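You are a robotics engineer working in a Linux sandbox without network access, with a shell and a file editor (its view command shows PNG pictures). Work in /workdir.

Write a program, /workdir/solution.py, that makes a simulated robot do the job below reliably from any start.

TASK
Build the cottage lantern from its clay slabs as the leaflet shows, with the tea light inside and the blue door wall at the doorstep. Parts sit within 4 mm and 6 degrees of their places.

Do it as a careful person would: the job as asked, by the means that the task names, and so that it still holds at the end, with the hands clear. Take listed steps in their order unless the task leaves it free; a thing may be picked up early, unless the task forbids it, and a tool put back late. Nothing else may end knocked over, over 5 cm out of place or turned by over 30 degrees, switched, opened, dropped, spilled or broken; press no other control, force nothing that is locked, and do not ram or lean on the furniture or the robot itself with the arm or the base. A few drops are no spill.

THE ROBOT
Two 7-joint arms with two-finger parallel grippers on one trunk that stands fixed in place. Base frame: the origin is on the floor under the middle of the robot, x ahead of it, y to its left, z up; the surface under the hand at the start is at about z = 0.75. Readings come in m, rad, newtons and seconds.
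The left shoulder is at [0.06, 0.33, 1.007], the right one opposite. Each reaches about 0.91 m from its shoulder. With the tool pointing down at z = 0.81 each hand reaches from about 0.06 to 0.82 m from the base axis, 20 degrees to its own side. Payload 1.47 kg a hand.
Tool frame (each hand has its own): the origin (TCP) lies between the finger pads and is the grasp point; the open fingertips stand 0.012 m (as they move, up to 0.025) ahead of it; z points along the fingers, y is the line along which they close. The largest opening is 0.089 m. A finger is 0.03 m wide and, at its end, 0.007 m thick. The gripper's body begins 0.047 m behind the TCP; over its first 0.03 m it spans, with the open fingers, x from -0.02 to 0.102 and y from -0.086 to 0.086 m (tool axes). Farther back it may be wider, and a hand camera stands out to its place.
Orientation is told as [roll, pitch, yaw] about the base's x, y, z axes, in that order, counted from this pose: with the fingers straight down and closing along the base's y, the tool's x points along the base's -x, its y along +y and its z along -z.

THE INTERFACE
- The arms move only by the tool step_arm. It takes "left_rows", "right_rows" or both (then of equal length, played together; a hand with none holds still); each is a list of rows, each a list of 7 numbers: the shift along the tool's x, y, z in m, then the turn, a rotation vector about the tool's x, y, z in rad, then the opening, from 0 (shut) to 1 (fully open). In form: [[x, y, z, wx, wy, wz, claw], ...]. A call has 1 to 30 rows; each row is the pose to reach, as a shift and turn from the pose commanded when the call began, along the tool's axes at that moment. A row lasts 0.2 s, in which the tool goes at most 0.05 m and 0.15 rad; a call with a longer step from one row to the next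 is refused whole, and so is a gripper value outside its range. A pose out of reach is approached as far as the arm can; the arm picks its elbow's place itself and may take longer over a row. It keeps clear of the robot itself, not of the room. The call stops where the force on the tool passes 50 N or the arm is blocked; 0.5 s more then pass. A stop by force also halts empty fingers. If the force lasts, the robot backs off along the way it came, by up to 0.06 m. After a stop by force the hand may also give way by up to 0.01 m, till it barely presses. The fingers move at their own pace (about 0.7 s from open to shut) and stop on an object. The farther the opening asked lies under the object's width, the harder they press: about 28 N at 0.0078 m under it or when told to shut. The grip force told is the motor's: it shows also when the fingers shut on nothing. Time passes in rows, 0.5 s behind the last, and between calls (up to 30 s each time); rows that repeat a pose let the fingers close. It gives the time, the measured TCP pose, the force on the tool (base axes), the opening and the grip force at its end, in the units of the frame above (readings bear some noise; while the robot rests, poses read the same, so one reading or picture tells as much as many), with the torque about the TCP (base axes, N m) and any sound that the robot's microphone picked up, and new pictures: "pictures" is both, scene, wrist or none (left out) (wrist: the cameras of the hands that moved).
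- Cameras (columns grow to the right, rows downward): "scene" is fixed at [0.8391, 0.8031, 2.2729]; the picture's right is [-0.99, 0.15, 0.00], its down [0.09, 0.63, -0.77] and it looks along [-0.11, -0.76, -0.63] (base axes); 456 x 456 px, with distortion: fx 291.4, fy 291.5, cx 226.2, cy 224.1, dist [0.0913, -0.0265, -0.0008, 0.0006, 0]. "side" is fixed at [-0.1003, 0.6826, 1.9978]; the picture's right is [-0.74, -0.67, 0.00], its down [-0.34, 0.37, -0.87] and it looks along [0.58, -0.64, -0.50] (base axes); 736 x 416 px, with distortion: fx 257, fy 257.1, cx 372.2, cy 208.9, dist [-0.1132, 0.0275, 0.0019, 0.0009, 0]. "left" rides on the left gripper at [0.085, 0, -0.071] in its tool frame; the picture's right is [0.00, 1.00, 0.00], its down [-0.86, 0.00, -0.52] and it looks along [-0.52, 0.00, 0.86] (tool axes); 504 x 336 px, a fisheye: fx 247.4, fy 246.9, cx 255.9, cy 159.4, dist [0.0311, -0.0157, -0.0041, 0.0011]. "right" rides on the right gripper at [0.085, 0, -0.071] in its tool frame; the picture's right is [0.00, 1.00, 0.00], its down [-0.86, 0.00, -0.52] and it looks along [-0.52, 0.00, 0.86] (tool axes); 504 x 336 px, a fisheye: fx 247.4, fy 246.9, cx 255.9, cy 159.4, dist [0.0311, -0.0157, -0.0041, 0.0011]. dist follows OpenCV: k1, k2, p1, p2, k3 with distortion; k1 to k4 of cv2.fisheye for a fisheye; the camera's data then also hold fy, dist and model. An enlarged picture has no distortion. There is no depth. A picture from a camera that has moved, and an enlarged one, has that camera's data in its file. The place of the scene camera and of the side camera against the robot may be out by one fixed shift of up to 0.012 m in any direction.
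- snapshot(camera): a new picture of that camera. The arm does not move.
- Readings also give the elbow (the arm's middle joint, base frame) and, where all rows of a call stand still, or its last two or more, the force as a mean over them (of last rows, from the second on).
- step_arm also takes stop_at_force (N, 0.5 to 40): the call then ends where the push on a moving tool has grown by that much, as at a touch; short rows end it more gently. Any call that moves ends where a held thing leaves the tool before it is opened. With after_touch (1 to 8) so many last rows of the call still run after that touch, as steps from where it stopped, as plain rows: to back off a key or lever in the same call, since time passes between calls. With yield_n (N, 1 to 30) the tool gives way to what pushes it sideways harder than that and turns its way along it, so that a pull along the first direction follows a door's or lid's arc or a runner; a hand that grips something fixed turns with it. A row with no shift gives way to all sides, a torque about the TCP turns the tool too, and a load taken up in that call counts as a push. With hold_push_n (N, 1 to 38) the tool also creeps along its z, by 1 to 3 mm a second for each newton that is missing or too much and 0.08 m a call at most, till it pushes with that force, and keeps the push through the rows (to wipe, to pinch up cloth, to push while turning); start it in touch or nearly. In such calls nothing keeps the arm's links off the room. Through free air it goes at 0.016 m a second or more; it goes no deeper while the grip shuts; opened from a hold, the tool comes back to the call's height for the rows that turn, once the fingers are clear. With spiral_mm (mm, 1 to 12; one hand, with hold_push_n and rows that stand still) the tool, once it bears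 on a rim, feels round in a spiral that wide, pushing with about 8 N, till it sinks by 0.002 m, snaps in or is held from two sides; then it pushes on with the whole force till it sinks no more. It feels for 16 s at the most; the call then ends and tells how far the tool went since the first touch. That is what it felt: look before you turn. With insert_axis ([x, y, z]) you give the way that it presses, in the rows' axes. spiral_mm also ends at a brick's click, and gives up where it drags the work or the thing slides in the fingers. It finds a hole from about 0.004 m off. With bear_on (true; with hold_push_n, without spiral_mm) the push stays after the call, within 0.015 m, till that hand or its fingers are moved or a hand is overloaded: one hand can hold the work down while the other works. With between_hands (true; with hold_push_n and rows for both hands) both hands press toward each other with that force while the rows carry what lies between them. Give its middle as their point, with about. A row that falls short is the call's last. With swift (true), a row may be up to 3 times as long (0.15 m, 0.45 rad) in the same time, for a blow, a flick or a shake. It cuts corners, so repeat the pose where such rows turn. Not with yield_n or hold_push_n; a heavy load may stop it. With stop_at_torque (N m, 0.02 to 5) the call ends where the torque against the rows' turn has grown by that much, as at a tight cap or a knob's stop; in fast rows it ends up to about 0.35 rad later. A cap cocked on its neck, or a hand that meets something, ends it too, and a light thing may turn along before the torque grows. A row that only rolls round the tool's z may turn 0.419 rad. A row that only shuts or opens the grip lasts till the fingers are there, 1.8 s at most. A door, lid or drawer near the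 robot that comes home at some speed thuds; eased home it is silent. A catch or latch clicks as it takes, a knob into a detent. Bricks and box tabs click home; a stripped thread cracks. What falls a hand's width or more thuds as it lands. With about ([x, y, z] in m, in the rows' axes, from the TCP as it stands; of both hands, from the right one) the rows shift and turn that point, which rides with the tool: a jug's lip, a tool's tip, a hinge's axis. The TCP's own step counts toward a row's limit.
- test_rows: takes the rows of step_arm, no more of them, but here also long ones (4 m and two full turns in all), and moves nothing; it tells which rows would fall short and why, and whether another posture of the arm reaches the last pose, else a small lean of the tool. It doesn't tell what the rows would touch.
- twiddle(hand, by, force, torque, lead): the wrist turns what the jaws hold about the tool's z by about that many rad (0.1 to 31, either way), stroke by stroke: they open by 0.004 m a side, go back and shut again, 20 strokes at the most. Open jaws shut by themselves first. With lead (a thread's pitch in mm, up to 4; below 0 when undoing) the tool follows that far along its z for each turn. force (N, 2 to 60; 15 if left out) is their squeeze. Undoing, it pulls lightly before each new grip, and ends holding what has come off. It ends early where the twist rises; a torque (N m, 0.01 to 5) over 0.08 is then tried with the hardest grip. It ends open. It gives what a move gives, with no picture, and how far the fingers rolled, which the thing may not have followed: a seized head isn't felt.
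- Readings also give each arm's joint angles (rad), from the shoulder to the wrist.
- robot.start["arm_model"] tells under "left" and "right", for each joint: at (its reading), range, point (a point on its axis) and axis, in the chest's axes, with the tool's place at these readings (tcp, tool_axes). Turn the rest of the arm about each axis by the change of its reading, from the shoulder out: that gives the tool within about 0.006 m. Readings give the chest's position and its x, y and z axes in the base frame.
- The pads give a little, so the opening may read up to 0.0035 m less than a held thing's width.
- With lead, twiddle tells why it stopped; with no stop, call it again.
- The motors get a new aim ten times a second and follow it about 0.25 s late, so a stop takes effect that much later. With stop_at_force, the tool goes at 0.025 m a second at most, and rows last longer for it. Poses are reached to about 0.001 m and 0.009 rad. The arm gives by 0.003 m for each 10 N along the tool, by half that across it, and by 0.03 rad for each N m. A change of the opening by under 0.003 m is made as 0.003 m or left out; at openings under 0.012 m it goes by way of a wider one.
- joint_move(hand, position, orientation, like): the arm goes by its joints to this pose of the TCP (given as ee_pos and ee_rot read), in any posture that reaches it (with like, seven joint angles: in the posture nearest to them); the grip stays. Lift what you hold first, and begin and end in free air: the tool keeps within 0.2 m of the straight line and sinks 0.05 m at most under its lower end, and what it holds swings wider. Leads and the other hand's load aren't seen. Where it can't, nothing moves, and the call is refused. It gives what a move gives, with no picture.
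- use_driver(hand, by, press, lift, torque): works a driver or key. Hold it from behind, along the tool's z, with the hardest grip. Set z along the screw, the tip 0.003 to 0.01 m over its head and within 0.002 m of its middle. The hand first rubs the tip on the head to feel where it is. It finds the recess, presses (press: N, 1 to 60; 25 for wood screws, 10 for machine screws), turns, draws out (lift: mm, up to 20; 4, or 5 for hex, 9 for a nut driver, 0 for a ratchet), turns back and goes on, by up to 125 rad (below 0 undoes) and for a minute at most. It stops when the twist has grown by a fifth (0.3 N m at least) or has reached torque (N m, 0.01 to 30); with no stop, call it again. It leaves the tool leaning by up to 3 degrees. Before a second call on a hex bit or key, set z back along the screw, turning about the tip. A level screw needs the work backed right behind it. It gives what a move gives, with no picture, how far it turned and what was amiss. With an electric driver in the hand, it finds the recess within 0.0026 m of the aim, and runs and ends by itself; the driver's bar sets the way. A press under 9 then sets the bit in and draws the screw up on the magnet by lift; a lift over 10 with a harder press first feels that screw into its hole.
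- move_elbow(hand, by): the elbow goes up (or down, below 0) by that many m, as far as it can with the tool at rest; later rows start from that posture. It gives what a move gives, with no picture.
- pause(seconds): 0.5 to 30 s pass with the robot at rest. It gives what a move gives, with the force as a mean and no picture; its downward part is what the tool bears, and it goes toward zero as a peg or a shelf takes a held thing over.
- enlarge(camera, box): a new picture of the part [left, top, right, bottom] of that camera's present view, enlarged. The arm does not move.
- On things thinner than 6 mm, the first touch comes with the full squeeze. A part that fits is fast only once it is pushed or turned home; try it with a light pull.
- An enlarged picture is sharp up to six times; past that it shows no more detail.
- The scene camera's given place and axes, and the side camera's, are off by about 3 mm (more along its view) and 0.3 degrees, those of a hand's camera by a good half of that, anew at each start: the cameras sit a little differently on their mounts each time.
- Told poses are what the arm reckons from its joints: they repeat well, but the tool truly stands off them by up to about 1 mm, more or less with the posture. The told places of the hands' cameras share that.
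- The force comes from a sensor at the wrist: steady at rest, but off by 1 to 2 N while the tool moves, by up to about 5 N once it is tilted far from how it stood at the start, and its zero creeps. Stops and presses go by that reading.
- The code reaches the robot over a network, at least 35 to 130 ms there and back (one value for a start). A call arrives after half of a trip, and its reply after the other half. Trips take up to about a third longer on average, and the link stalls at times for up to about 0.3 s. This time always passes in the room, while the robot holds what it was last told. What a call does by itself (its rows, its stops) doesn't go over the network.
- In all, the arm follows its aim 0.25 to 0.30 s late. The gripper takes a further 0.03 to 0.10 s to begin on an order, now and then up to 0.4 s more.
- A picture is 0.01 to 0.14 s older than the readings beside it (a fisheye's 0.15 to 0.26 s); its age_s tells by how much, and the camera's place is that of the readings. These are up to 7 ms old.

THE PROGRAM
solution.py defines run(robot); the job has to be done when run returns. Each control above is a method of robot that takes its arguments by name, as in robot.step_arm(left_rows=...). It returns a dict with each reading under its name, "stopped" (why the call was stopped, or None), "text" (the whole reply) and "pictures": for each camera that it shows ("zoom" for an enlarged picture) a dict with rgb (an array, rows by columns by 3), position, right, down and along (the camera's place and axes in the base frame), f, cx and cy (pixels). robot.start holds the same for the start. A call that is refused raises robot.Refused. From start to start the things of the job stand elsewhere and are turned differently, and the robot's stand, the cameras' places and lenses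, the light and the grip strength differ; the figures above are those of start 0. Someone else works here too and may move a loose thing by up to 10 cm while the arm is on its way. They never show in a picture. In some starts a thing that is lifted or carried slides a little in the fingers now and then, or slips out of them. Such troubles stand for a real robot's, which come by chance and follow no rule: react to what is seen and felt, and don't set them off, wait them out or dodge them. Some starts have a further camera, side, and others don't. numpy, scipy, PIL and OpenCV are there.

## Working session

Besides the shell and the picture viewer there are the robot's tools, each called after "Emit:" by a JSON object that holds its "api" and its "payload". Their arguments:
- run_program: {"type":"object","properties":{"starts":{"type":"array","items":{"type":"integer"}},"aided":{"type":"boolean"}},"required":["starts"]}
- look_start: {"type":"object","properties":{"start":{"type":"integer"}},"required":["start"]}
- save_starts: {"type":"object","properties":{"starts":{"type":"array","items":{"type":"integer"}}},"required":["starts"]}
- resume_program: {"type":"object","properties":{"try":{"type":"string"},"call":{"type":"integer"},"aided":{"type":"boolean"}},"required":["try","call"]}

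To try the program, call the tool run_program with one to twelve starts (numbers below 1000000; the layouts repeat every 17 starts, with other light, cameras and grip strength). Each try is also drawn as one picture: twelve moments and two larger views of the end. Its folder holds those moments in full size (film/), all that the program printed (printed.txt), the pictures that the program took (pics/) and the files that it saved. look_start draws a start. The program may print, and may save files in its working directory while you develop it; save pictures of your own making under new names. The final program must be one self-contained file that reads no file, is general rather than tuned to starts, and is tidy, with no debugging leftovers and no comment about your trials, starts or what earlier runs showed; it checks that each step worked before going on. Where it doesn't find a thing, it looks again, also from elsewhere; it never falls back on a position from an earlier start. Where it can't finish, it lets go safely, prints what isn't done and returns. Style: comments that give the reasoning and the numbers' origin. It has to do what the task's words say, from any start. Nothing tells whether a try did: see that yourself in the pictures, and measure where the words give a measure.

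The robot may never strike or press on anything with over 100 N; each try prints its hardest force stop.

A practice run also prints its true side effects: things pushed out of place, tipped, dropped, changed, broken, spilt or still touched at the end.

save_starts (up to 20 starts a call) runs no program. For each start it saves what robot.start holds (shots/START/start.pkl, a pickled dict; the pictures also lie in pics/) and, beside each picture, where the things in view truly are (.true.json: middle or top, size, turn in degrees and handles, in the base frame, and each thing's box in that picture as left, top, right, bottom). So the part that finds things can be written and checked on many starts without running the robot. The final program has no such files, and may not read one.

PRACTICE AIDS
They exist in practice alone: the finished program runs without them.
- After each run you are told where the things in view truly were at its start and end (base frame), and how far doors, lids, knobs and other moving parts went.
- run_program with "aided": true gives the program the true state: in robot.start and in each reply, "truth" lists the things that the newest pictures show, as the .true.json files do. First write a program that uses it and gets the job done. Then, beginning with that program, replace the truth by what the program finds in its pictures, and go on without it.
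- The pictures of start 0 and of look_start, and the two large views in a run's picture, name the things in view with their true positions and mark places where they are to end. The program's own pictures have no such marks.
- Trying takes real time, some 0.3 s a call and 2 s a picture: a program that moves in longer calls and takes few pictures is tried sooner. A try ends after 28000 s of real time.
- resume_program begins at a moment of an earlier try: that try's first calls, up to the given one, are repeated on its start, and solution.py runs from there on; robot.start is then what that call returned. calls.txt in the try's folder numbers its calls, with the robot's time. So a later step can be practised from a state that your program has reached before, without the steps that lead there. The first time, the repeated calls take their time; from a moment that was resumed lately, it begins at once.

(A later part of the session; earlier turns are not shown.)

```bash
cd /workdir && cat src/30_views.py src/40_fit.py src/45_view.py
```

```text
# ------------------------------------------------------------------ pictures and colours

FAINT = 0.05   # a step in tone (log brightness over two pixels) that is only just an edge

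# Each material's tone in light and in shade, less the wooden board's. Taking the board as
# the zero removes a camera's colour cast. A tone is (log red/green, log green/blue, log brightness).
# The last number widens the spread for colours that have no near neighbour.
TONES = [
    (BOARD, (.00, .00, .15), (.02, .04, -.70), 1.2), (BOARD, (0, 0, 0), (-.05, -.09, .15), 1),
    (TABLE, (-.29, -.39, .10), (-.30, -.38, -.80), 1), (DARK, (-.20, -.30, -1.1), (-.20, -.30, -2.5), 2),
    (GREEN, (-.35, .00, .20), (-.28, .17, -1.1), 2.5), (BLUE, (-.64, -.50, .10), (-.59, -.43, -1.0), 3),
    (BROWN, (.05, -.15, -.10), (.13, -.07, -1.3), 1.6), (RED, (.25, -.08, .00), (.40, -.03, -1.0), 2),
    (YELLOW, (-.18, .14, .25), (.18, .80, -1.3), 3),
    (CREAM, (-.21, -.34, .45), (-.12, -.20, .10), 1.2), (CREAM, (-.13, -.22, .10), (-.06, -.13, -.45), 1.2),
    (GREY, (-.24, -.39, .25), (-.22, -.37, -.25), 1), (GREY, (-.21, -.34, -.10), (-.15, -.28, -.60), 1.2),
]
TONE_SPREAD = np.float32([0.02, 0.035, 0.15])


def tones(rgb):
    logs = np.log(rgb + np.float32(8))   # the 8 keeps the grain of black parts from counting
    return logs @ np.float32([[1, 0, 1 / 3], [-1, 1, 1 / 3], [0, -1, 1 / 3]])


def wood_tone(pictures):
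    """The board's tone in one camera: the commonest among the warm, middling bright pixels."""
    found = np.vstack([tones(picture["rgb"][::4, ::4]).reshape(-1, 3) for picture in pictures])
    middle = np.array([0.23, 0.36, 5.13])
    for spread in (6, 3, 2):
        near = (np.abs(found - middle) < spread * TONE_SPREAD).all(1)
        if near.any():
            middle = np.median(found[near], axis=0)
    return np.float32(middle)


def sample(image, pixels):
    """The image's values at these (column, row) places, given as a 2-d array of places."""
    return cv2.remap(image, pixels.astype(np.float32), None, cv2.INTER_LINEAR,
                     borderMode=cv2.BORDER_REPLICATE)


# ------------------------------------------------------------------ fitting shapes to edges

class Link:
    """One pose in a chain of poses. slack is how far a fit may move it, as standard
    deviations along (mm) and about (degrees) its own x, y and z; without it, it stays."""

    def __init__(self, T, slack=None):
        self.T, self.first = T.copy(), T.copy()
        self.slack = None if slack is None else np.array(slack) * np.repeat([MM, DEG], 3)

    def moved(self):
        change = inverse(self.first) @ self.T
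        return np.r_[change[:3, 3], rotvec(change)]


class Chained:
    """Something whose pose is the product of a chain of links."""

    def __init__(self, chain):
        self.chain = [link if isinstance(link, Link) else Link(link) for link in chain]

    @property
    def T(self):
        return reduce(np.matmul, [link.T for link in self.chain])


class Body(Chained):
    def __init__(self, shape, *chain):
        super().__init__(chain)
        self.shape = shape
        self.support = 0.0   # after a fit: the share of its edges that the pictures bear out
        self.seen = 0.0      # after a fit: the length of its edges that were in view


def hidden(points, eye, bodies):
    """Which points one of the bodies hides from the eye."""
    result = np.zeros(len(points), bool)
    ways, ranges = unit(points - eye), norm(points - eye)
    for body in bodies:
        T, shape = body.T, body.shape
        middle = apply(T, shape.middle) - eye
        near = (~result & (norm(np.cross(ways, middle)) < shape.radius)
                & (ranges > norm(middle) - shape.radius))
        if near.any():
            back = inverse(T)
            result[near] = shape.hides(apply(back, points[near]), apply(back, eye))
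    return result


class Trace:
    """A body's visible edges in one view, with the picture's nearest edges across each."""

    MOST = 260   # samples: more would only repeat one another

    def __init__(self, body, view, bodies, reach):
        self.body, self.view = body, view
        shape, T, eye = body.shape, body.T, view.T[:3, 3]
        to_eye = unit(apply(inverse(T), eye) - shape.edges)
        facing = np.array([(shape.left * to_eye).sum(1), (shape.right * to_eye).sum(1)])
        outline = facing[0] * facing[1] < 0
        bend = (shape.left * shape.right).sum(1)
        crease = (facing.min(0) > 0.05) & (bend < 0.6)
        wanted = np.where(shape.is_rim, facing[0] > 0.1, outline | crease)
        index = np.flatnonzero(wanted & view.shows(apply(T, shape.edges), 4))
        in_view, index = len(index), index[:2 * self.MOST]
        tangent = unit(np.cross(shape.left[index], shape.right[index]))
        bisector = unit(shape.left[index] + shape.right[index])
        outward = unit(np.cross(tangent, to_eye[index]))
        outward *= np.sign((outward * bisector).sum(1) + 1e-9)[:, None]
        # A rounded edge shows inside the sharp corner: go to its arc's middle, then outward.
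        radius, outline = shape.rounding[index, None], outline[index]
        points = (shape.edges[index] - radius * bisector / np.sqrt((1 + bend[index, None]) / 2)
                  + radius * np.where(outline[:, None], outward, bisector))
        lifted = shape.edges[index] + 0.15 * MM * (bisector + to_eye[index])
        keep = ~hidden(apply(T, lifted), eye, bodies) & (np.abs((tangent * to_eye[index]).sum(1)) < 0.97)
        self.length = keep.sum() * shape.edge_spacing * in_view / max(len(index), 1)
        keep = np.flatnonzero(keep)[:self.MOST]
        self.index, self.points, self.outline = index[keep], points[keep], outline[keep]
        if len(keep):
            self._search(tangent[keep], outward[keep], reach)

    def _search(self, tangent, outward, reach):
        view, T = self.view, self.body.T
        self.pixels, depth = view.project(apply(T, self.points))
        along = unit(view.project(apply(T, self.points + MM * tangent))[0] - self.pixels)
        self.across = along[:, ::-1] * [1, -1]
        out = view.project(apply(T, self.points + MM * outward))[0] - self.pixels
        self.across *= np.sign((self.across * out).sum(1) + 1e-9)[:, None]
        self.scale = depth / view.f   # metres a pixel
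        span = int(np.clip(2.5 * reach / np.median(self.scale), 5, 60))
        steps = np.arange(-span - 2, span + 3)
        grid = self.pixels[:, None] + steps[None, :, None] * self.across[:, None]
        profile = sum(sample(view.smooth, grid + k * along[:, None]) for k in (-2, 0, 2)) / 3
        slope = norm(profile[:, 2:] - profile[:, :-2])
        before, here, after = slope[:, :-2], slope[:, 1:-1], slope[:, 2:]
        # Ratios make an edge as strong in shade as in light. Hue counts double, since shadows
        # draw edges in brightness alone.
        ratio = np.log((profile[:, 3:-1] + 30) / (profile[:, 1:-3] + 30))
        step = ((2 * ratio - ratio.mean(2, keepdims=True)) ** 2).mean(2)
        strength = np.where((here > before) & (here >= after), step / (step + FAINT ** 2), 0)
        spot = steps[2:-2] + (before - after) / (2 * (before - 2 * here + after) - 1e-9)
        # Of several edges, prefer one with the body's colour inside and, at its outline, not outside.
        if view.evidence is not None:
            own = view.evidence_at(grid, self.body.shape.edge_colours[self.index, None])
            fitting = (1.5 + own[:, :-4]) * (2.5 - own[:, 4:] * self.outline[:, None]) * (strength > 0.3)
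            strength *= np.where(fitting > 0, fitting / (fitting.max(1, keepdims=True) + 1e-9), 0.5)
        best = np.argsort(-strength * np.exp(-(steps[2:-2] / span) ** 2), axis=1)[:, :5]
        self.strength = np.take_along_axis(strength, best, 1)
        self.spots = np.take_along_axis(spot, best, 1)

    def match(self, width):
        """Each sample's way to its likeliest edge (m), and how sure that edge is."""
        points = apply(self.body.T, self.points)
        offset = ((self.view.project(points)[0] - self.pixels) * self.across).sum(1)
        gaps = (self.spots - offset[:, None]) * self.scale[:, None]
        spread = np.hypot(width, 0.6 * self.scale)[:, None]
        likely = self.strength * np.exp(-0.5 * (gaps / spread) ** 2)
        best = likely.argmax(1)[:, None]
        return points, np.take_along_axis(gaps, best, 1)[:, 0], np.take_along_axis(likely, best, 1)[:, 0]

    def equations(self, width, columns):
        """Weighted rows of the linearised fit: how each free link moves each sample."""
        points, gaps, likely = self.match(width)
        camera = self.view.T
        local = apply(inverse(camera), points)
        pull = np.c_[self.across, -(self.across * local[:, :2]).sum(1) / local[:, 2]] @ camera[:3, :3].T
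        rows = np.zeros((len(points), 6 * len(columns)))
        for sign, chain in ((1, self.body.chain), (-1, self.view.chain)):
            T = np.eye(4)
            for link in chain:
                T = T @ link.T
                if link in columns:
                    twist = np.cross(points - T[:3, 3], pull)
                    rows[:, columns[link]] += sign * np.c_[pull @ T[:3, :3], twist @ T[:3, :3]]
        # Errors are alike along about 15 mm of an edge, so samples nearer than that share a vote.
        votes = min(1.0, self.length / (15 * MM) / len(points))
        error = np.hypot(np.hypot(0.1 * MM, 0.3 * self.scale), 0.3 * width)
        weight = np.sqrt(votes * np.where(self.outline, 1, 0.5) * likely / (likely + 0.15)) / error
        return rows * weight[:, None], gaps * weight


def fit(bodies, views, others=(), reach=1.5 * MM):
    """Move the free links of bodies and views till the edges agree; others only hide.

    reach is about how far off the bodies may be at first; the search narrows from there.
    """
    links = [link for item in (*bodies, *views) for link in item.chain if link.slack is not None]
    links = list(dict.fromkeys(links))
    columns = {link: slice(6 * k, 6 * k + 6) for k, link in enumerate(links)}
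    prior = np.concatenate([link.slack for link in links]) ** -2.0
    for width in np.geomspace(reach, 0.35 * MM, 2 + int(reach > MM) + int(reach > 2.5 * MM)):
        traces = [Trace(body, view, [*bodies, *others, *view.hiders], width)
                  for body in bodies for view in views]
        traces = [trace for trace in traces if len(trace.points)]
        for narrowing in (1, 0.8, 0.6, 0.5):
            normal = np.diag(prior)
            right = -prior * np.concatenate([link.moved() for link in links])
            for trace in traces:
                rows, gaps = trace.equations(width * narrowing, columns)
                normal, right = normal + rows.T @ rows, right + rows.T @ gaps
            step = np.linalg.solve(normal, right)
            for link, column in columns.items():
                link.T = link.T @ shift(step[column][:3]) @ turn(step[column][3:])
    for body in bodies:
        own = [trace for trace in traces if trace.body is body]
        body.seen = sum(trace.length for trace in own)
        body.support = sum(trace.length * trace.match(0.3 * MM)[2].mean() for trace in own) / (body.seen + 1e-9)
    return traces


class View(Chained):
    """An enlarged (hence undistorted) picture and the chain of poses that leads to its camera."""

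    def __init__(self, picture, chain, hiders=(), wood=None):
        super().__init__(chain)
        self.hiders, self.wood = list(hiders), wood
        self.f, self.centre = picture["f"], np.array([picture["cx"], picture["cy"]])
        self.size = np.array(picture["rgb"].shape[1::-1])
        self.smooth = cv2.GaussianBlur(picture["rgb"].astype(np.float32), (0, 0), 0.8)
        self.evidence = None

    def project(self, points):
        local = apply(inverse(self.T), points)
        depth = np.maximum(local[..., 2], 1e-3)
        return self.centre + self.f * local[..., :2] / depth[..., None], depth

    def shows(self, points, margin=0):
        pixels, depth = self.project(points)
        return ((pixels > margin) & (pixels < self.size - 1 - margin)).all(-1) & (depth > 0.02)

    def evidence_at(self, pixels, colours):
        pixels = np.clip(pixels.round(), 0, self.size - 1).astype(int)
        return self.evidence[colours, pixels[..., 1], pixels[..., 0]]

    def at_height(self, pixels, height):
        """Where the pixels' rays reach this height."""
        T = self.T
        rays = np.c_[(pixels - self.centre) / self.f, np.ones(len(pixels))] @ T[:3, :3].T
        return T[:3, 3] + rays * ((height - T[2, 3]) / np.minimum(rays[:, 2], -0.05))[:, None]

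    def covered(self, body, grow=0):
        """The pixels that the body covers, grown by so many."""
        mask = np.zeros(self.size[::-1], np.uint8)
        for corners in body.shape.pieces:
            pixels, depth = self.project(apply(body.T, corners))
            if (depth > 0.01).sum() > 2:
                cv2.fillConvexPoly(mask, cv2.convexHull(pixels[depth > 0.01].round().astype(np.int32)), 1)
        return cv2.dilate(mask, np.ones((2 * grow + 1,) * 2, np.uint8)) > 0

    def classify(self, board):
        """Set evidence[colour]: +1 where a pixel has that colour, -1 where it shows the ground,
        and a little under 0 where it shows another part, which might stand in front."""
        tone = (tones(self.smooth) - self.wood) / TONE_SPREAD
        chance = np.zeros((len(COLOURS), *tone.shape[:2]), np.float32)
        for colour, *ends, wide in TONES:
            lit, shaded = np.float32(ends) / TONE_SPREAD
            way = shaded - lit
            off = tone - lit - np.clip((tone - lit) @ way / (way @ way), 0, 1)[..., None] * way
            near = (1 + np.einsum("ijk,ijk->ij", off, off) / (8 * wide ** 2)) ** -5 / wide
            chance[colour] = np.maximum(chance[colour], near)
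        chance[BOARD] *= 3
        chance[TABLE] *= 3 if board is None else np.where(self.covered(board), 0, 3)
        chance /= chance.sum(0) + 0.002
        parts = chance[GREEN:].sum(0)
        self.evidence = 1.3 * chance - 0.3 - 0.7 * (1 - parts)
        self.evidence[BOARD] = 2 * chance[BOARD] - 1 + parts - chance[GREY]
        self.evidence[GREY] += 0.9 * chance[TABLE]   # grey clay may pass for the table
        for hider in self.hiders:
            self.evidence[:, self.covered(hider, 3)] = 0

    def drop_background(self, height):
        """Patches of over 250 cm^2 at this height are the room's walls and furniture."""
        for evidence in self.evidence[BLUE:]:
            _, labels, stats, middles = cv2.connectedComponentsWithStats(np.uint8(evidence > 0.05))
            ranges = self.project(self.at_height(middles, height))[1]
            large = stats[:, cv2.CC_STAT_AREA] * (ranges / self.f) ** 2 > 0.025
            evidence[large[labels] & (evidence > 0)] = -0.3

    def claim(self, body, colours=COLOURS):
        """The body accounts for these colours where it is seen: they speak for nothing else."""
        mask = self.covered(body, 2)
        for colour in colours:
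            self.evidence[colour][mask] = np.minimum(self.evidence[colour][mask], 0)

    def without(self, bodies, colour):
        """A copy in which the bodies have claimed their share of this colour, or of its like."""
        view = copy.copy(self)
        view.evidence = self.evidence.copy()
        alike = next(({*pair} for pair in ((CREAM, GREY), (RED, BROWN)) if colour in pair), {colour})
        for body in bodies:
            if alike & set(body.shape.colours):
                view.claim(body, [colour])
        return view


def hand_bodies(tool, width):
    """The fingers and the palm, as they hide things from the hand's camera."""
    pad = shift([0, width / 2, tip(width)])
    return [Body(FINGER, tool, pad), Body(FINGER, tool, turn(np.pi * Z) @ pad), Body(PALM, tool)]


def agreement(body, views, others):
    """How well the colours bear the body out (-1 to 1), and how many views' worth of it is seen."""
    shape, T = body.shape, body.T
    points, normals = apply(T, shape.points[:400]), shape.normals[:400] @ T[:3, :3].T
    score = seen = 0
    for view in views:
        eye = view.T[:3, 3]
        facing = (normals * unit(eye - points)).sum(1)
        k = np.flatnonzero((facing > 0.1) & view.shows(points, 2))
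        k = k[~hidden(points[k] + 0.3 * MM * normals[k], eye, [body, *others, *view.hiders])]
        score += view.evidence_at(view.project(points[k])[0], shape.colours[k]) @ facing[k]
        seen += facing[k].sum()
    return score / (seen + 1e-9), seen / (len(points) / 4)   # a view shows a quarter of the surface
```

```bash
cd /workdir && cat src/50_search.py src/55_scene.py
```

```text
# ------------------------------------------------------------------ finding things by colour

BENCH = np.array([[0.2, -0.65], [0.92, 0.55]])   # nothing outside this is within the hands' reach
TABLE_HEIGHT = 0.75
FOUND = 0.2   # the least merit of a true find
CHANCE = np.random.default_rng(0)

# The directions, in a part's own axes, that may point down when it rests.
RESTS = {"tea light": [-Z, X, [0.75, 0, 0.66]], "corner post": [-Z, X], "ridge beam": [-Z, Y, Z],
         "crested roof": [-Z, X, [0, 0.72, 0.69]], "chimney roof": [-Z, X, [0, 0.72, 0.69]],
         "chimney pot": [-Z, X], **{kind: [-Z, Y] for kind in SHAPES if "wall" in kind}}


def about_middle(shape, spin):
    return shift(shape.middle) @ turn(spin) @ shift(-shape.middle)


def turns(spins):
    T = np.tile(np.eye(4), (len(spins), 1, 1))
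    T[:, :3, :3] = Rotation.from_rotvec(spins).as_matrix()
    return T


def colour_score(shape, poses, views, count):
    """For each pose, the evidence summed over the pixels that the shape would cover.
    count samples stand for its whole surface."""
    points, normals = np.float32(shape.points[:count]), np.float32(shape.normals[:count])
    score = np.zeros(len(poses))
    middles = poses[:, :3, :3] @ shape.middle + poses[:, :3, 3]
    for view in views:
        near = np.flatnonzero(view.shows(middles, -2.5 * shape.radius * view.f))
        local = np.float32(inverse(view.T) @ poses[near])
        x, y, z = (local[:, :3, :3] @ points.T + local[:, :3, 3:]).transpose(1, 0, 2)
        eyes = -np.einsum("nji,nj->ni", local[:, :3, :3], local[:, :3, 3])
        z = np.maximum(z, 0.03)
        area = np.maximum(eyes @ normals.T - (points * normals).sum(1), 0) / (z * z * z)
        column, row = [(a / z * view.f + np.float32(c + 0.5)).astype(np.int32) for a, c in zip((x, y), view.centre)]
        area *= (column > 0) & (column < view.size[0]) & (row > 0) & (row < view.size[1])
        index = (shape.colours[:count] * view.size[1] + row) * view.size[0] + column
        score[near] += (view.evidence.take(index, mode="clip") * area).sum(1)
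    return score


def distinct(shape, poses, scores, count):
    """The best poses, leaving out those that lie nearly on a better one."""
    order = np.argsort(-scores)[:600]
    middles = poses[order, :3, :3] @ shape.middle + poses[order, :3, 3]
    heights, chosen, left = poses[order, 2, :3], [], np.ones(len(order), bool)
    while left.any() and len(chosen) < count:
        k = left.argmax()
        chosen.append(order[k])
        left &= (norm(middles - middles[k]) > 0.6 * shape.radius) | (heights @ heights[k] < 0.8)
    return poses[chosen]


def search(kind, views, ground, area=BENCH):
    """A few poses in the area at which a thing of this kind, at rest, fits the colours best."""
    shape = SHAPES[kind]
    centred = shift(-shape.middle)

    def rested(axes, middles):
        poses = axes @ centred
        poses[:, :3, 3] += middles
        corners = shape.hull @ poses[:, :3, :3].transpose(0, 2, 1) + poses[:, None, :3, 3]
        poses[:, 2, 3] += (ground(corners) - corners[..., 2]).max(1)
        return poses

    # Seeds: each rest pose, turned at random, on the rays of pixels that have the colour.
    seeds = []
    for down, view in itertools.product(RESTS.get(kind, [-Z]), views):
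        pixels = np.argwhere(view.evidence[shape.colour] > 0.3)[:, ::-1]
        rest = inverse(frame(-np.array(down, float), Y + 0.01 * X))
        height = ground(np.zeros(3)) + 5 * MM - apply(rest @ centred, shape.hull)[:, 2].min()
        middles = view.at_height(pixels, height)
        middles = middles[((middles[:, :2] > area[0]) & (middles[:, :2] < area[1])).all(1)]
        if len(middles) > 10:
            middles = CHANCE.choice(middles, min(900, 3 * len(middles)))
            seeds.append(rested(turns(np.outer(CHANCE.uniform(-np.pi, np.pi, len(middles)), Z)) @ rest, middles))
    if not seeds:
        return []
    poses = np.vstack(seeds)
    poses = distinct(shape, poses, colour_score(shape, poses, views, 80), 16)
    # Each seed climbs by ever smaller random steps. A third of the steps tilt it as well, as
    # parts may lie across an edge; some turn it half round, which an outline barely shows.
    for stage, size in enumerate(np.exp(np.arange(np.log(0.3 * shape.radius), np.log(0.6 * MM), -0.22))):
        parents = np.repeat(poses, 40, axis=0)
        step = size * CHANCE.normal(size=(len(parents), 6)) * (CHANCE.random((len(parents), 6)) < 0.6)
        step[::40] = 0
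        spins = step[:, 3:] * Z / shape.radius
        if kind in RESTS:
            spins[1::3, :2] = step[1::3, 3:5] / shape.radius
        spins[2::8, 2] += np.pi
        middles = parents[:, :3, :3] @ shape.middle + parents[:, :3, 3] + step[:, :3]
        parents[:, :3, 3] = 0
        children = rested(turns(spins) @ parents, middles)
        scores = colour_score(shape, children, views, 150 + 30 * stage).reshape(len(poses), -1)
        best = scores.argmax(1) + 40 * np.arange(len(poses))
        poses = distinct(shape, children[best], scores.max(1), max(6, 16 - 2 * stage))
    return poses


def leaflet_pose(views, board):
    """The pose behind the board at which the leaflet's rim has paper inside and none outside."""
    up = unit(np.array([152.0, 0, 267]))
    rim = [(y * Y, -up) for y in np.linspace(-0.2, 0.2, 20)]
    rim += [(side * 0.21 * Y + high * up, side * Y) for side in (-1, 1) for high in np.linspace(0.01, 0.12, 8)]
    points, outward = np.transpose(rim, (1, 0, 2))
    grid = np.array(list(itertools.product(np.arange(0.16, 0.26, 0.005), np.arange(-0.12, 0.12, 0.006),
                                           np.arange(-12, 12, 1.2) * DEG)))
    poses = turns(grid[:, 2:] * Z)
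    poses[:, :2, 3] = grid[:, :2]
    poses, score = board.T @ poses, 0
    for view, side in itertools.product(views, (-1, 1)):
        probes = (points + side * 5 * MM * outward) @ poses[:, :3, :3].transpose(0, 2, 1) + poses[:, None, :3, 3]
        paper = view.evidence_at(view.project(probes)[0], CREAM) > 0
        score -= side * (paper * view.shows(probes)).sum(1)
    return poses[np.argmax(score)]


# ------------------------------------------------------------------ the leaflet's steps

class Place:
    """Where one part belongs: mm from the middle of the slab's top, and quarter turns.

    entry is how far above its seat the part first comes between its neighbours. rests_on is
    the kind of part that it must line up with, and span the distance of those two spots from
    its middle; without them it lines up with the slab.
    """

    def __init__(self, kind, at, quarters, entry, rests_on=None, span=0):
        self.kind, self.T = kind, shift(np.array(at) * MM) @ turn(quarters * np.pi / 2 * Z)
        self.entry, self.rests_on, self.span = entry * MM, rests_on, span * MM
        self.part = None


def leaflet_steps():
    """Heights add up from the parts' sizes: sockets 16 deep, posts 92, walls 38, notch 58."""
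    x, y = SOCKET
    post = "corner post"
    return [
        [Place("tea light", (0, 0, -3), 0, 3)],
        [Place(post, (a * x, b * y, 30), k, 16) for k, (a, b) in enumerate([(1, 1), (-1, 1), (-1, -1), (1, -1)])],
        [Place("door wall", (0, -y, 0), 0, 76, post, x), Place("long grey wall", (0, y, 0), 0, 76, post, x),
         *[Place("short grey wall", (a * x, 0, 0), 1, 76, post, y) for a in (1, -1)]],
        [Place("window wall", (0, b * y, 38), 0, 38, post, x) for b in (1, -1)],
        [Place("gable wall", (a * x, 0, 38), 1, 38, post, y) for a in (1, -1)],
        [Place("ridge beam", (0, 0, 90.4), 0, 13, "gable wall", x)],
        [Place("crested roof", (a * 55.3, 0, 68.8), 0, 18, "ridge beam", 25) for a in (1, -1)],
        [Place("chimney roof", (0, 0, 68.8), 0, 12, "ridge beam", 25)],
        [Place("chimney pot", (0, 0, 139.3), 0, 12, "chimney roof", 5)],
    ]


ROUND = ("tea light", "chimney pot")


def symmetries(kind):
    """The turns that leave a part looking the same."""
    if kind in ROUND:
        return turns(np.outer(np.arange(12) * np.pi / 6, Z))
    return turns([0 * Z, np.pi * (unit(X + Y) if kind == "corner post" else Z)])


def lookalikes(kind):
    """The turns that only change details: a post's grooves, the pot's taper, a wall's top."""
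    spins = {"corner post": np.outer([1, 2, 3], np.pi / 2 * Z), "floor slab": [np.pi * Z],
             "chimney pot": [np.pi * X], "window wall": [np.pi * X], "door wall": [np.pi * X]}
    return [np.eye(4), *[about_middle(SHAPES[kind], spin) for spin in spins.get(kind, [])]]


def difference(kind, a, b):
    """How far apart two poses of a part are: its middle (m), and the least turn (rad)."""
    change = inverse(a) @ b
    if kind in ROUND:
        angle = np.arccos(np.clip(change[2, 2], -1, 1))
    else:
        angle = min(norm(rotvec(change @ same)) for same in symmetries(kind))
    middle = SHAPES[kind].middle
    return norm(apply(change, middle) - middle), angle


# ------------------------------------------------------------------ what lies where

LOST, LOOSE, HELD, PLACED = "lost", "loose", "held", "placed"


class Thing(Body):
    def __init__(self, kind):
        super().__init__(SHAPES[kind], np.eye(4))
        self.kind, self.state, self.place = kind, LOST, None

    def set(self, state, *chain, place=None):
        if self.place:
            self.place.part = None
        self.state, self.place = state, place
        if place:
            place.part = self
        if chain:
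            self.chain = Chained(chain).chain


class Scene:
    def __init__(self):
        self.steps = leaflet_steps()
        self.board = self.leaflet = None
        self.slab, self.site = Thing("floor slab"), Link(np.eye(4))   # placed parts move with the site
        self.racks = []
        # Larger things are sought first, as a small shape would fit into a large one's colour.
        self.parts = sorted((Thing(place.kind) for step in self.steps for place in step),
                            key=lambda part: -part.shape.radius)

    def bodies(self, *but):
        things = [thing for thing in (self.slab, *self.parts) if thing.state != LOST]
        return [body for body in (*things, *self.racks, self.leaflet) if body and body not in but]

    def ground(self, points):
        """The height of the table, the board or the slab under each point."""
        if self.board is None:
            return np.full(points.shape[:-1], TABLE_HEIGHT)
        height = np.full(points.shape[:-1], self.board.T[2, 3])
        tops = [(self.board.T @ shift(10 * MM * Z), (160, 400))] + [(self.site.T, (92, 74))] * (self.slab.state != LOST)
        for T, half in tops:
            over = (np.abs(apply(inverse(T), points)[..., :2]) < np.array(half) * MM).all(-1)
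            height = np.where(over, T[2, 3], height)
        return height

    def lay_slab(self, T):
        self.site.T = frame(Z, T[:3, 0], T[:3, 3])
        self.slab.set(LOOSE, self.site)

    def read(self, view):
        view.classify(self.board)
        if self.leaflet:
            view.claim(self.leaflet)
            view.drop_background(TABLE_HEIGHT)
        return view

    def find_furniture(self, views):
        """The board, then the leaflet behind it, whose drawings must not be taken for parts."""
        for T in search("board", views, self.ground)[:1]:
            board = Body(SHAPES["board"], Link(frame(Z, T[:3, 0] * np.sign(T[0, 0]), T[:3, 3]), [20, 20, 1, .1, .1, 3]))
            fit([board], views, reach=20 * MM)
            if board.support > 0.3:
                self.board = board
                leaflet = Body(SHAPES["leaflet"], Link(leaflet_pose(views, board), [5, 5, 1, .1, .1, 2]))
                fit([leaflet], views, reach=5 * MM)
                self.leaflet = Body(leaflet.shape, leaflet.T)
                for view in views:
                    self.read(view)

    def judge(self, thing, poses, views, reach=3 * MM):
        """Fit the thing from each of the poses. Returns the best fit, with its merit (0 to 1)."""
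        others, best, merit = self.bodies(thing), None, 0
        for T in poses:
            body = Body(thing.shape, Link(T, [5, 5, 2, 3, 3, 5] if thing.kind in RESTS else [5, 5, 1, .2, .2, 3]))
            fit([body], views, others, reach)
            colour, seen = agreement(body, views, others)
            # A glimpse proves little, and parts seldom come to rest upside down.
            value = np.sqrt(max(colour, 0)) * body.support * seen / (seen + 0.1 * len(views))
            value *= 0.8 if body.T[2, 2] < -0.3 and thing.kind not in ("corner post", "chimney pot") else 1
            if value > merit:
                best, merit = body.T, value
        return best, merit

    def seek(self, thing, views, area=BENCH):
        """The best pose for the thing among the colours that nothing else accounts for."""
        views = [view.without(self.bodies(thing), thing.shape.colour) for view in views]
        T, merit = self.judge(thing, search(thing.kind, views, self.ground, area), views)
        return self.judge(thing, [T @ same for same in lookalikes(thing.kind)], views, MM) if merit else (T, 0)

    def find(self, thing, views):
        T, merit = self.seek(thing, views)
        if merit > FOUND:
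            self.lay_slab(T) if thing is self.slab else thing.set(LOOSE, T)

    def drop_missing(self, views):
        """Whatever is in plain view but doesn't show its colour is no longer there."""
        for thing in (self.slab, *self.parts):
            if thing.state in (LOOSE, PLACED):
                colour, seen = agreement(thing, views, self.bodies(thing))
                if seen > 0.5 and colour < 0.1:
                    thing.set(LOST)

    def add_racks(self):
        """Each wall that stands on the board at first is held by two low strips."""
        for part in self.parts:
            if "wall" in part.kind and part.state == LOOSE and part.T[2, 2] > 0.95:
                self.racks.append(Body(RACK, frame(Z, part.T[:3, 0], part.T[:3, 3])))

    def goal(self, place):
        """The place's pose, moved along with the parts that it rests on or slides between."""
        T = place.T
        supports = [part for part in self.parts if part.state == PLACED and part.kind == place.rests_on]
        if supports:
            spots, moves = apply(T, np.outer([-1, 1], place.span * X) + place.entry * Z), []
            for spot in spots:
                part = min(supports, key=lambda part: norm(part.place.T[:2, 3] - spot[:2]))
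                moves.append(apply(part.chain[1].T @ inverse(part.place.T), spot) - spot)
            T = shift(np.mean(moves, 0) * [1, 1, 0]) @ T @ turn(Z * ((moves[1] - moves[0]) @ T[:3, 1]) / (2 * place.span))
        return self.site.T @ T
```

```bash
cd /workdir && cat src/60_arm.py src/65_room.py
```

```text
# ------------------------------------------------------------------ one arm

DOWN = pose(np.diag([-1.0, 1, -1]))   # the tool's axes at roll = pitch = yaw = 0
FULL_WIDTH = 0.0888                   # the opening that claw = 1 gives
STRETCH = 0.640                       # shoulder to wrist; the arm's model gives 0.649 at most


class Trouble(Exception):
    """A move or a check failed; the caller looks again and tries anew."""


def camera_pose(picture):
    axes = np.column_stack([picture[name] for name in ("right", "down", "along")])
    return pose(Rotation.from_matrix(axes).as_matrix(), picture["position"])


def between(a, b, stride, swing=0.12):
    """Poses from a (left out) to b, no more than stride (m) and swing (rad) apart."""
    way, spin = b[:3, 3] - a[:3, 3], rotvec(inverse(a) @ b)
    count = int(max(norm(way) / stride, norm(spin) / swing)) + 1
    return [shift(way * k / count) @ a @ turn(spin * k / count) for k in range(1, count + 1)]


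class Kinematics:
    """The arm's joints as robot.start tells them. All methods take many postures at once."""

    def __init__(self, start, side):
        model = start["arm_model"][side]
        chest = pose(np.transpose(start["chest axes"]), start["chest position"])
        self.zero, self.range = np.array(model["at"]), np.array(model["range"])
        self.pivots = apply(chest, np.array(model["point"]))
        self.axes = unit(np.array(model["axis"]) @ chest[:3, :3].T)
        self.tool = chest @ pose(np.transpose(model["tool_axes"]), model["tcp"])
        self.shoulder = self.pivots[0]
        self.twists = np.zeros((7, 4, 4))
        self.twists[:, :3, :3] = np.cross(np.eye(3), self.axes[:, None])
        self.twists[:, :3, 3] = np.cross(self.pivots, self.axes)

    def forward(self, q):
        """The tool's poses, and each joint's pivot and axis."""
        T, pivots, axes = np.tile(np.eye(4), (len(q), 1, 1)), [], []
        for twist, pivot, axis, angle in zip(self.twists, self.pivots, self.axes, (q - self.zero).T):
            pivots.append(T[:, :3, :3] @ pivot + T[:, :3, 3])
            axes.append(T[:, :3, :3] @ axis)
            angle = angle[:, None, None]
            T = T @ (np.eye(4) + np.sin(angle) * twist + (1 - np.cos(angle)) * (twist @ twist))
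        return T @ self.tool, np.stack(pivots, 1), np.stack(axes, 1)

    def wrist(self, poses):
        """Roughly where the wrist is: 0.247 m up the tool, then 0.076 m toward the shoulder."""
        z = poses[..., :3, 2]
        back = poses[..., :3, 3] - 0.247 * z
        aside = self.shoulder + 0.2 * Z - back
        return back + 0.076 * unit(aside - z * (aside * z).sum(-1, keepdims=True))

    def solve(self, poses):
        """Postures with the elbow up for these poses, and whether each is safely in range."""
        poses = np.asarray(poses)
        out = self.wrist(poses) - self.shoulder
        q = np.tile([0, 0.3, 0, 1.6, 0, 1.2, 0], (len(poses), 1))
        q[:, 0] = np.arctan2(out[:, 1], out[:, 0]) * self.axes[0, 2]
        free = np.array([1, 1, 0, 1, 1, 1, 1])   # the third joint would swing the elbow aside
        for attempt in range(24):
            T, pivots, axes = self.forward(q)
            spin = Rotation.from_matrix(poses[:, :3, :3] @ T[:, :3, :3].transpose(0, 2, 1)).as_rotvec()
            error = np.c_[poses[:, :3, 3] - T[:, :3, 3], 0.3 * spin]
            if attempt < 2:
                q[:, 6] += (spin * axes[:, 6]).sum(1)
                continue
            J = np.concatenate([np.cross(axes, T[:, None, :3, 3] - pivots), 0.3 * axes], 2) * free[:, None]
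            step = np.linalg.solve(J @ J.transpose(0, 2, 1) + 2e-4 * np.eye(7), J @ error[..., None])[..., 0]
            q += step / np.maximum(1, np.abs(step).max(1, keepdims=True) / 0.35)
            q[:, :6] = np.clip(q[:, :6], self.range[:6, 0] + 0.15, self.range[:6, 1] - 0.15)
        q[:, 6] = (q[:, 6] + np.pi) % (2 * np.pi) - np.pi
        # The robot puts its elbow elsewhere, which shifts the last joint: keep it off its ends.
        return q, ((norm(error) < MM) & (np.abs(q[:, 6]) < self.range[6, 1] - 0.2)
                   & (norm(pivots[:, 5] - self.shoulder) < STRETCH))


class Arm:
    def __init__(self, robot, side):
        self.robot, self.side = robot, side
        self.joints = Kinematics(robot.start, side)
        self.outward = np.sign(self.joints.shoulder[1])
        self.opening = FULL_WIDTH   # the opening asked for
        self.held = None            # the thing in the hand
        self.grip = None            # its pose in the tool's axes
        self._read(robot.start)
        self.lens = robot.start["pictures"][side]
        self.told_mount = inverse(self.T) @ camera_pose(self.lens)
        self.mount = self.told_mount

    def _read(self, reply):
        axes = Rotation.from_euler("xyz", reply[self.side + "_ee_rot"]).as_matrix()
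        self.T = pose(axes, reply[self.side + "_ee_pos"]) @ DOWN
        self.q = np.array(reply[self.side + "_joint angles"])
        self.width = reply[self.side + "_width"]
        self.force = np.array(reply[self.side + "_force"])

    def _rows(self, poses):
        steps = [inverse(self.T) @ T for T in poses]
        claw = min(1.0, self.opening / FULL_WIDTH)
        return {self.side + "_rows": [[*map(float, (*T[:3, 3], *rotvec(T), claw))] for T in steps]}

    def follow(self, poses, **options):
        """Go through the poses, a row each, and rest a row so that pictures are sharp.

        Returns why the robot stopped, or None. Calls are cut at 22 rows, where the turn
        since the call's start is still under half a circle.
        """
        poses = [*poses, poses[-1]]
        for first in range(0, len(poses), 22):
            part = poses[first:first + 22]
            reply = self.robot.step_arm(**self._rows(part), **options)
            self._read(reply)
            if reply["stopped"]:
                return reply["stopped"]
            miss = inverse(part[-1]) @ self.T
            if norm(miss[:3, 3]) > 8 * MM or norm(rotvec(miss)) > 3 * DEG:
                return "out of reach"
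        return None

    def go(self, T, stride=0.03, **options):
        return self.follow(between(self.T, T, stride), **options)

    def would_reach(self, poses):
        """Ask the robot, without moving, whether it can follow these poses."""
        picks = np.unique(np.linspace(0, len(poses) - 1, 30).round().astype(int))
        reply = self.robot.test_rows(**self._rows([poses[k] for k in picks]))
        return not any("fall short" in key for key in reply)

    def swing(self, T, q):
        """Go to a pose by the joints, for a change of posture."""
        R = (T @ DOWN)[:3, :3]
        yaw = np.arctan2(R[1, 0], R[0, 0])
        R = turn(-yaw * Z)[:3, :3] @ R
        angles = np.array([np.arctan2(-R[1, 2], R[1, 1]), np.arctan2(-R[2, 0], R[0, 0]), yaw])
        try:
            reply = self.robot.joint_move(hand=self.side, position=T[:3, 3].tolist(),
                                          orientation=angles.tolist(), like=q.tolist())
        except self.robot.Refused as refusal:
            return str(refusal)
        self._read(reply)
        return reply["stopped"]

    def open(self, width):
        self.opening = width
        self.follow([self.T])

    def facing(self, eye, target, right):
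        """The tool's pose that puts the camera at eye, with target in the picture's upper
        half (15 degrees over its axis), where the fingers hide nothing."""
        return frame(target - eye, right, eye) @ turn(-15 * DEG * X) @ inverse(self.mount)

    def picture(self, points):
        """An enlarged picture of as much of these points as the hand's camera sees."""
        lens, local = self.lens, apply(inverse(self.T @ self.mount), points)
        angle = np.arctan2(norm(local[:, :2]), local[:, 2])
        radius = lens["f"] * angle * np.polyval([*lens["dist"][::-1], 1], np.minimum(angle, 1.2) ** 2)
        pixels = [lens["cx"], lens["cy"]] + radius[:, None] * unit(local[:, :2])
        size = np.array(lens["rgb"].shape[1::-1])
        low, high = np.clip(pixels.min(0), 0, size), np.clip(pixels.max(0), 0, size)
        half = np.maximum((high - low) / 2, size[0] / 12)   # sharp up to six times
        middle = np.clip((low + high) / 2, half, size - half)
        box = [int(round(v)) for v in (*(middle - half), *(middle + half))]
        return self.robot.enlarge(camera=self.side, box=box)["pictures"]["zoom"]


# ------------------------------------------------------------------ room for the hand

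def hand_boxes(inner, outer):
    """The hand as boxes (ranges of x, |y|, z in the tool's axes), for all openings between
    inner and outer. Measured from pictures of one hand taken by the other."""
    h0, h = inner / 2 / MM, outer / 2 / MM
    t, t0 = max(tip(inner), tip(outer)) / MM, min(tip(inner), tip(outer)) / MM
    return MM * np.array([
        [(-12.5, 12.5), (h0, h + 7), (t0 - 41, t)], [(-16, 16), (h0, h + 7), (t0 - 41, t - 2.5)],   # pad
        [(-8.5, 8.5), (h0, h + 13.5), (t0 - 41, t - 10)], [(-15, 15), (h0, h + 18), (t0 - 52, t - 40)],
        [(-15, 15), (0, h + 18), (-60, t - 52)],                                                   # inner links
        [(-8, 8), (0, h + 32), (-60, t - 50)], [(-8, 8), (0, min(h + 50, 86)), (-70, t - 57)],     # outer links
        [(-25, 35), (0, 53), (-100, -46)], [(-39, 37), (0, 53), (-150, -100)],                     # palm
        [(-59, -30), (0, 21), (-125, -84)],                                                        # sensor
        [(70, 114), (0, 16), (-101, -64)], [(35, 80), (0, 8), (-128, -88)],                        # camera
        [(-55, 55), (0, 55), (-310, -150)]])                                                       # wrist


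def box_corners(boxes):
    corners = np.vstack([box(*ranges) for ranges in boxes])
    return np.vstack([corners, mirrored(corners, Y)])


def gap(points, boxes, far=0.03):
    """The least distance from the points to the boxes (and their mirror images), up to far."""
    points = np.c_[points[:, 0], np.abs(points[:, 1]), points[:, 2]]
    near = ((points > boxes[:, :, 0].min(0) - far) & (points < boxes[:, :, 1].max(0) + far)).all(1)
    points = np.float32(points[near, None])
    outside = np.maximum(np.maximum(np.float32(boxes[:, :, 0]) - points, points - np.float32(boxes[:, :, 1])), 0)
    return np.sqrt(np.einsum("nbk,nbk->nb", outside, outside).min(initial=far ** 2))


@lru_cache
def hand_shape(width_mm):
    """One hand as an obstacle to the other."""
    boxes = hand_boxes(width_mm * MM, width_mm * MM) / MM
    return Shape([(corners, DARK, 0) for ranges in boxes for corners in (box(*ranges), mirrored(box(*ranges), Y))], spacing=5)


class Room:
    """The obstacles as they stand now, as clouds of surface points."""

    def __init__(self, bodies, ground):
        self.ground = ground
        self.clouds = [apply(body.T, body.shape.cloud) for body in bodies]
        self.bounds = np.array([(cloud.min(0), cloud.max(0)) for cloud in self.clouds]).reshape(-1, 2, 3)

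    def near(self, points, far):
        close = ((self.bounds[:, 0] < points.max(0) + far) & (self.bounds[:, 1] > points.min(0) - far)).all(1)
        return np.vstack([np.zeros((0, 3)), *itertools.compress(self.clouds, close)])

    def around(self, T, boxes, far=0.03):
        """The boxes' distance from the things, at this pose."""
        return gap(apply(inverse(T), self.near(apply(T, box_corners(boxes)), far)), boxes, far)

    def over_ground(self, poses, corners):
        corners = corners @ poses[..., :3, :3].swapaxes(-1, -2) + poses[..., None, :3, 3]
        return (corners[..., 2] - self.ground(corners)).min(-1)

    def round_forearm(self, pivots, far=0.03):
        """The distance from the things of the arm between elbow and wrist, 0.06 m in radius."""
        spine = np.linspace(pivots[3], pivots[5], 10)
        points = self.near(spine, 0.06 + far)[::3]
        return min(norm(points[:, None] - spine).min(initial=0.06 + far), (spine[:, 2] - self.ground(spine)).min()) - 0.06


# ------------------------------------------------------------------ ways to hold a part

def pinches(kind):
    """Pairs of faces that the pads can take: (axis, width, spots between the faces, how far
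    the tips may reach past a spot, what speaks against it). Lengths in mm."""
    if kind in ROUND:
        width, spots, depths = {"tea light": (38, [10], (5, 0, -4)), "chimney pot": (20, [9, 15], (8, 3, -2))}[kind]
        return [(level(k * np.pi / 12), width, [z * Z for z in spots], depths, 0) for k in range(12)]
    if kind == "corner post":
        return [(axis, 24, np.outer([-33, -20, 0, 20, 33], Z), (13, 7, 2), 0) for axis in (X, Y)]
    if kind == "ridge beam":
        return [(Y, 14, [(x, 0, 12) for x in (0, -18, 18, -38, 38, -62, 62)], (8, 4, 0), 0),
                (Z, 22.9, [(x, 0, 11.45) for x in (0, -20, 20, -37, 37)], (4.5, 2), 1)]
    if "roof" in kind:
        handle = [(Y, 10)] if kind == "crested roof" else [(X, 22), (Y, 22)]
        slopes = [(unit(np.array([0, side * 44.5, 64.2])), 6.6, [(x, side * y, z) for x in (-12, 12) for y, z in ((30, 27.7), (54, 11.1))],
                   (8, 2), 3) for side in (1, -1)]
        return [*[(axis, width, [(0, 0, 61), (0, 0, 66)], (9, 5, 1), 0) for axis, width in handle], *slopes,
                (X, 53.6, [(0, 0, 48.5), (0, 33, 25.7), (0, -33, 25.7)], (10, 3), 3)]
    half, _, top = SHAPES[kind].corners.max(0) / MM
    grip = 50 if kind == "gable wall" else 30
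    faces = [(x, 0, z) for x, z in [(0, grip), *itertools.product((14 - half, half - 14), (12, min(grip, 38)))]]
    edges = [(X, 2 * half, [(0, 0, 19), (0, 0, 30)], (2,), 2)] if half < 40 else []
    if kind != "gable wall":
        edges.append((Z, top, [(x, 0, top / 2) for x in (0, 16 - half, half - 16)], (2,), 2))
    return [(Y, 8, faces, (11, 6, 1), 0), *edges]


class Holds:
    """All the tool's poses, in a part's axes, that pinch it: from every side, in steps of 15 degrees."""

    def __init__(self, kind):
        self.shape, rows = SHAPES[kind], []
        for axis, width, spots, depths, cost in pinches(kind):
            first = unit(np.cross(axis, Z if abs(axis[2]) < 0.5 else X))
            for angle, side, spot, depth in itertools.product(np.arange(24) * np.pi / 12, (1, -1), spots, depths):
                z = np.cos(angle) * first + np.sin(angle) * np.cross(axis, first)
                T = pose(np.column_stack([side * np.cross(axis, z), side * axis, z]),
                         np.array(spot) * MM + (depth * MM - tip(width * MM)) * z)
                rows.append((T, width * MM, cost + ((depths[0] - depth) / 8) ** 2, np.array(spot) * MM))
        self.T, self.width, self.cost, self.spot = map(np.array, zip(*rows))
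        self.fits = lru_cache(None)(self._fits)

    def _fits(self, k):
        """Whether the hand gets there without meeting the part itself, but with its pads."""
        boxes = hand_boxes(self.width[k] + 2.4 * MM, self.width[k] + 16 * MM)
        boxes[:, 2] += [-0.03, MM]
        return gap(apply(inverse(self.T[k]), np.vstack([self.shape.points, self.shape.cloud])), boxes, 2 * MM) > MM


holds_of = lru_cache(Holds)
```

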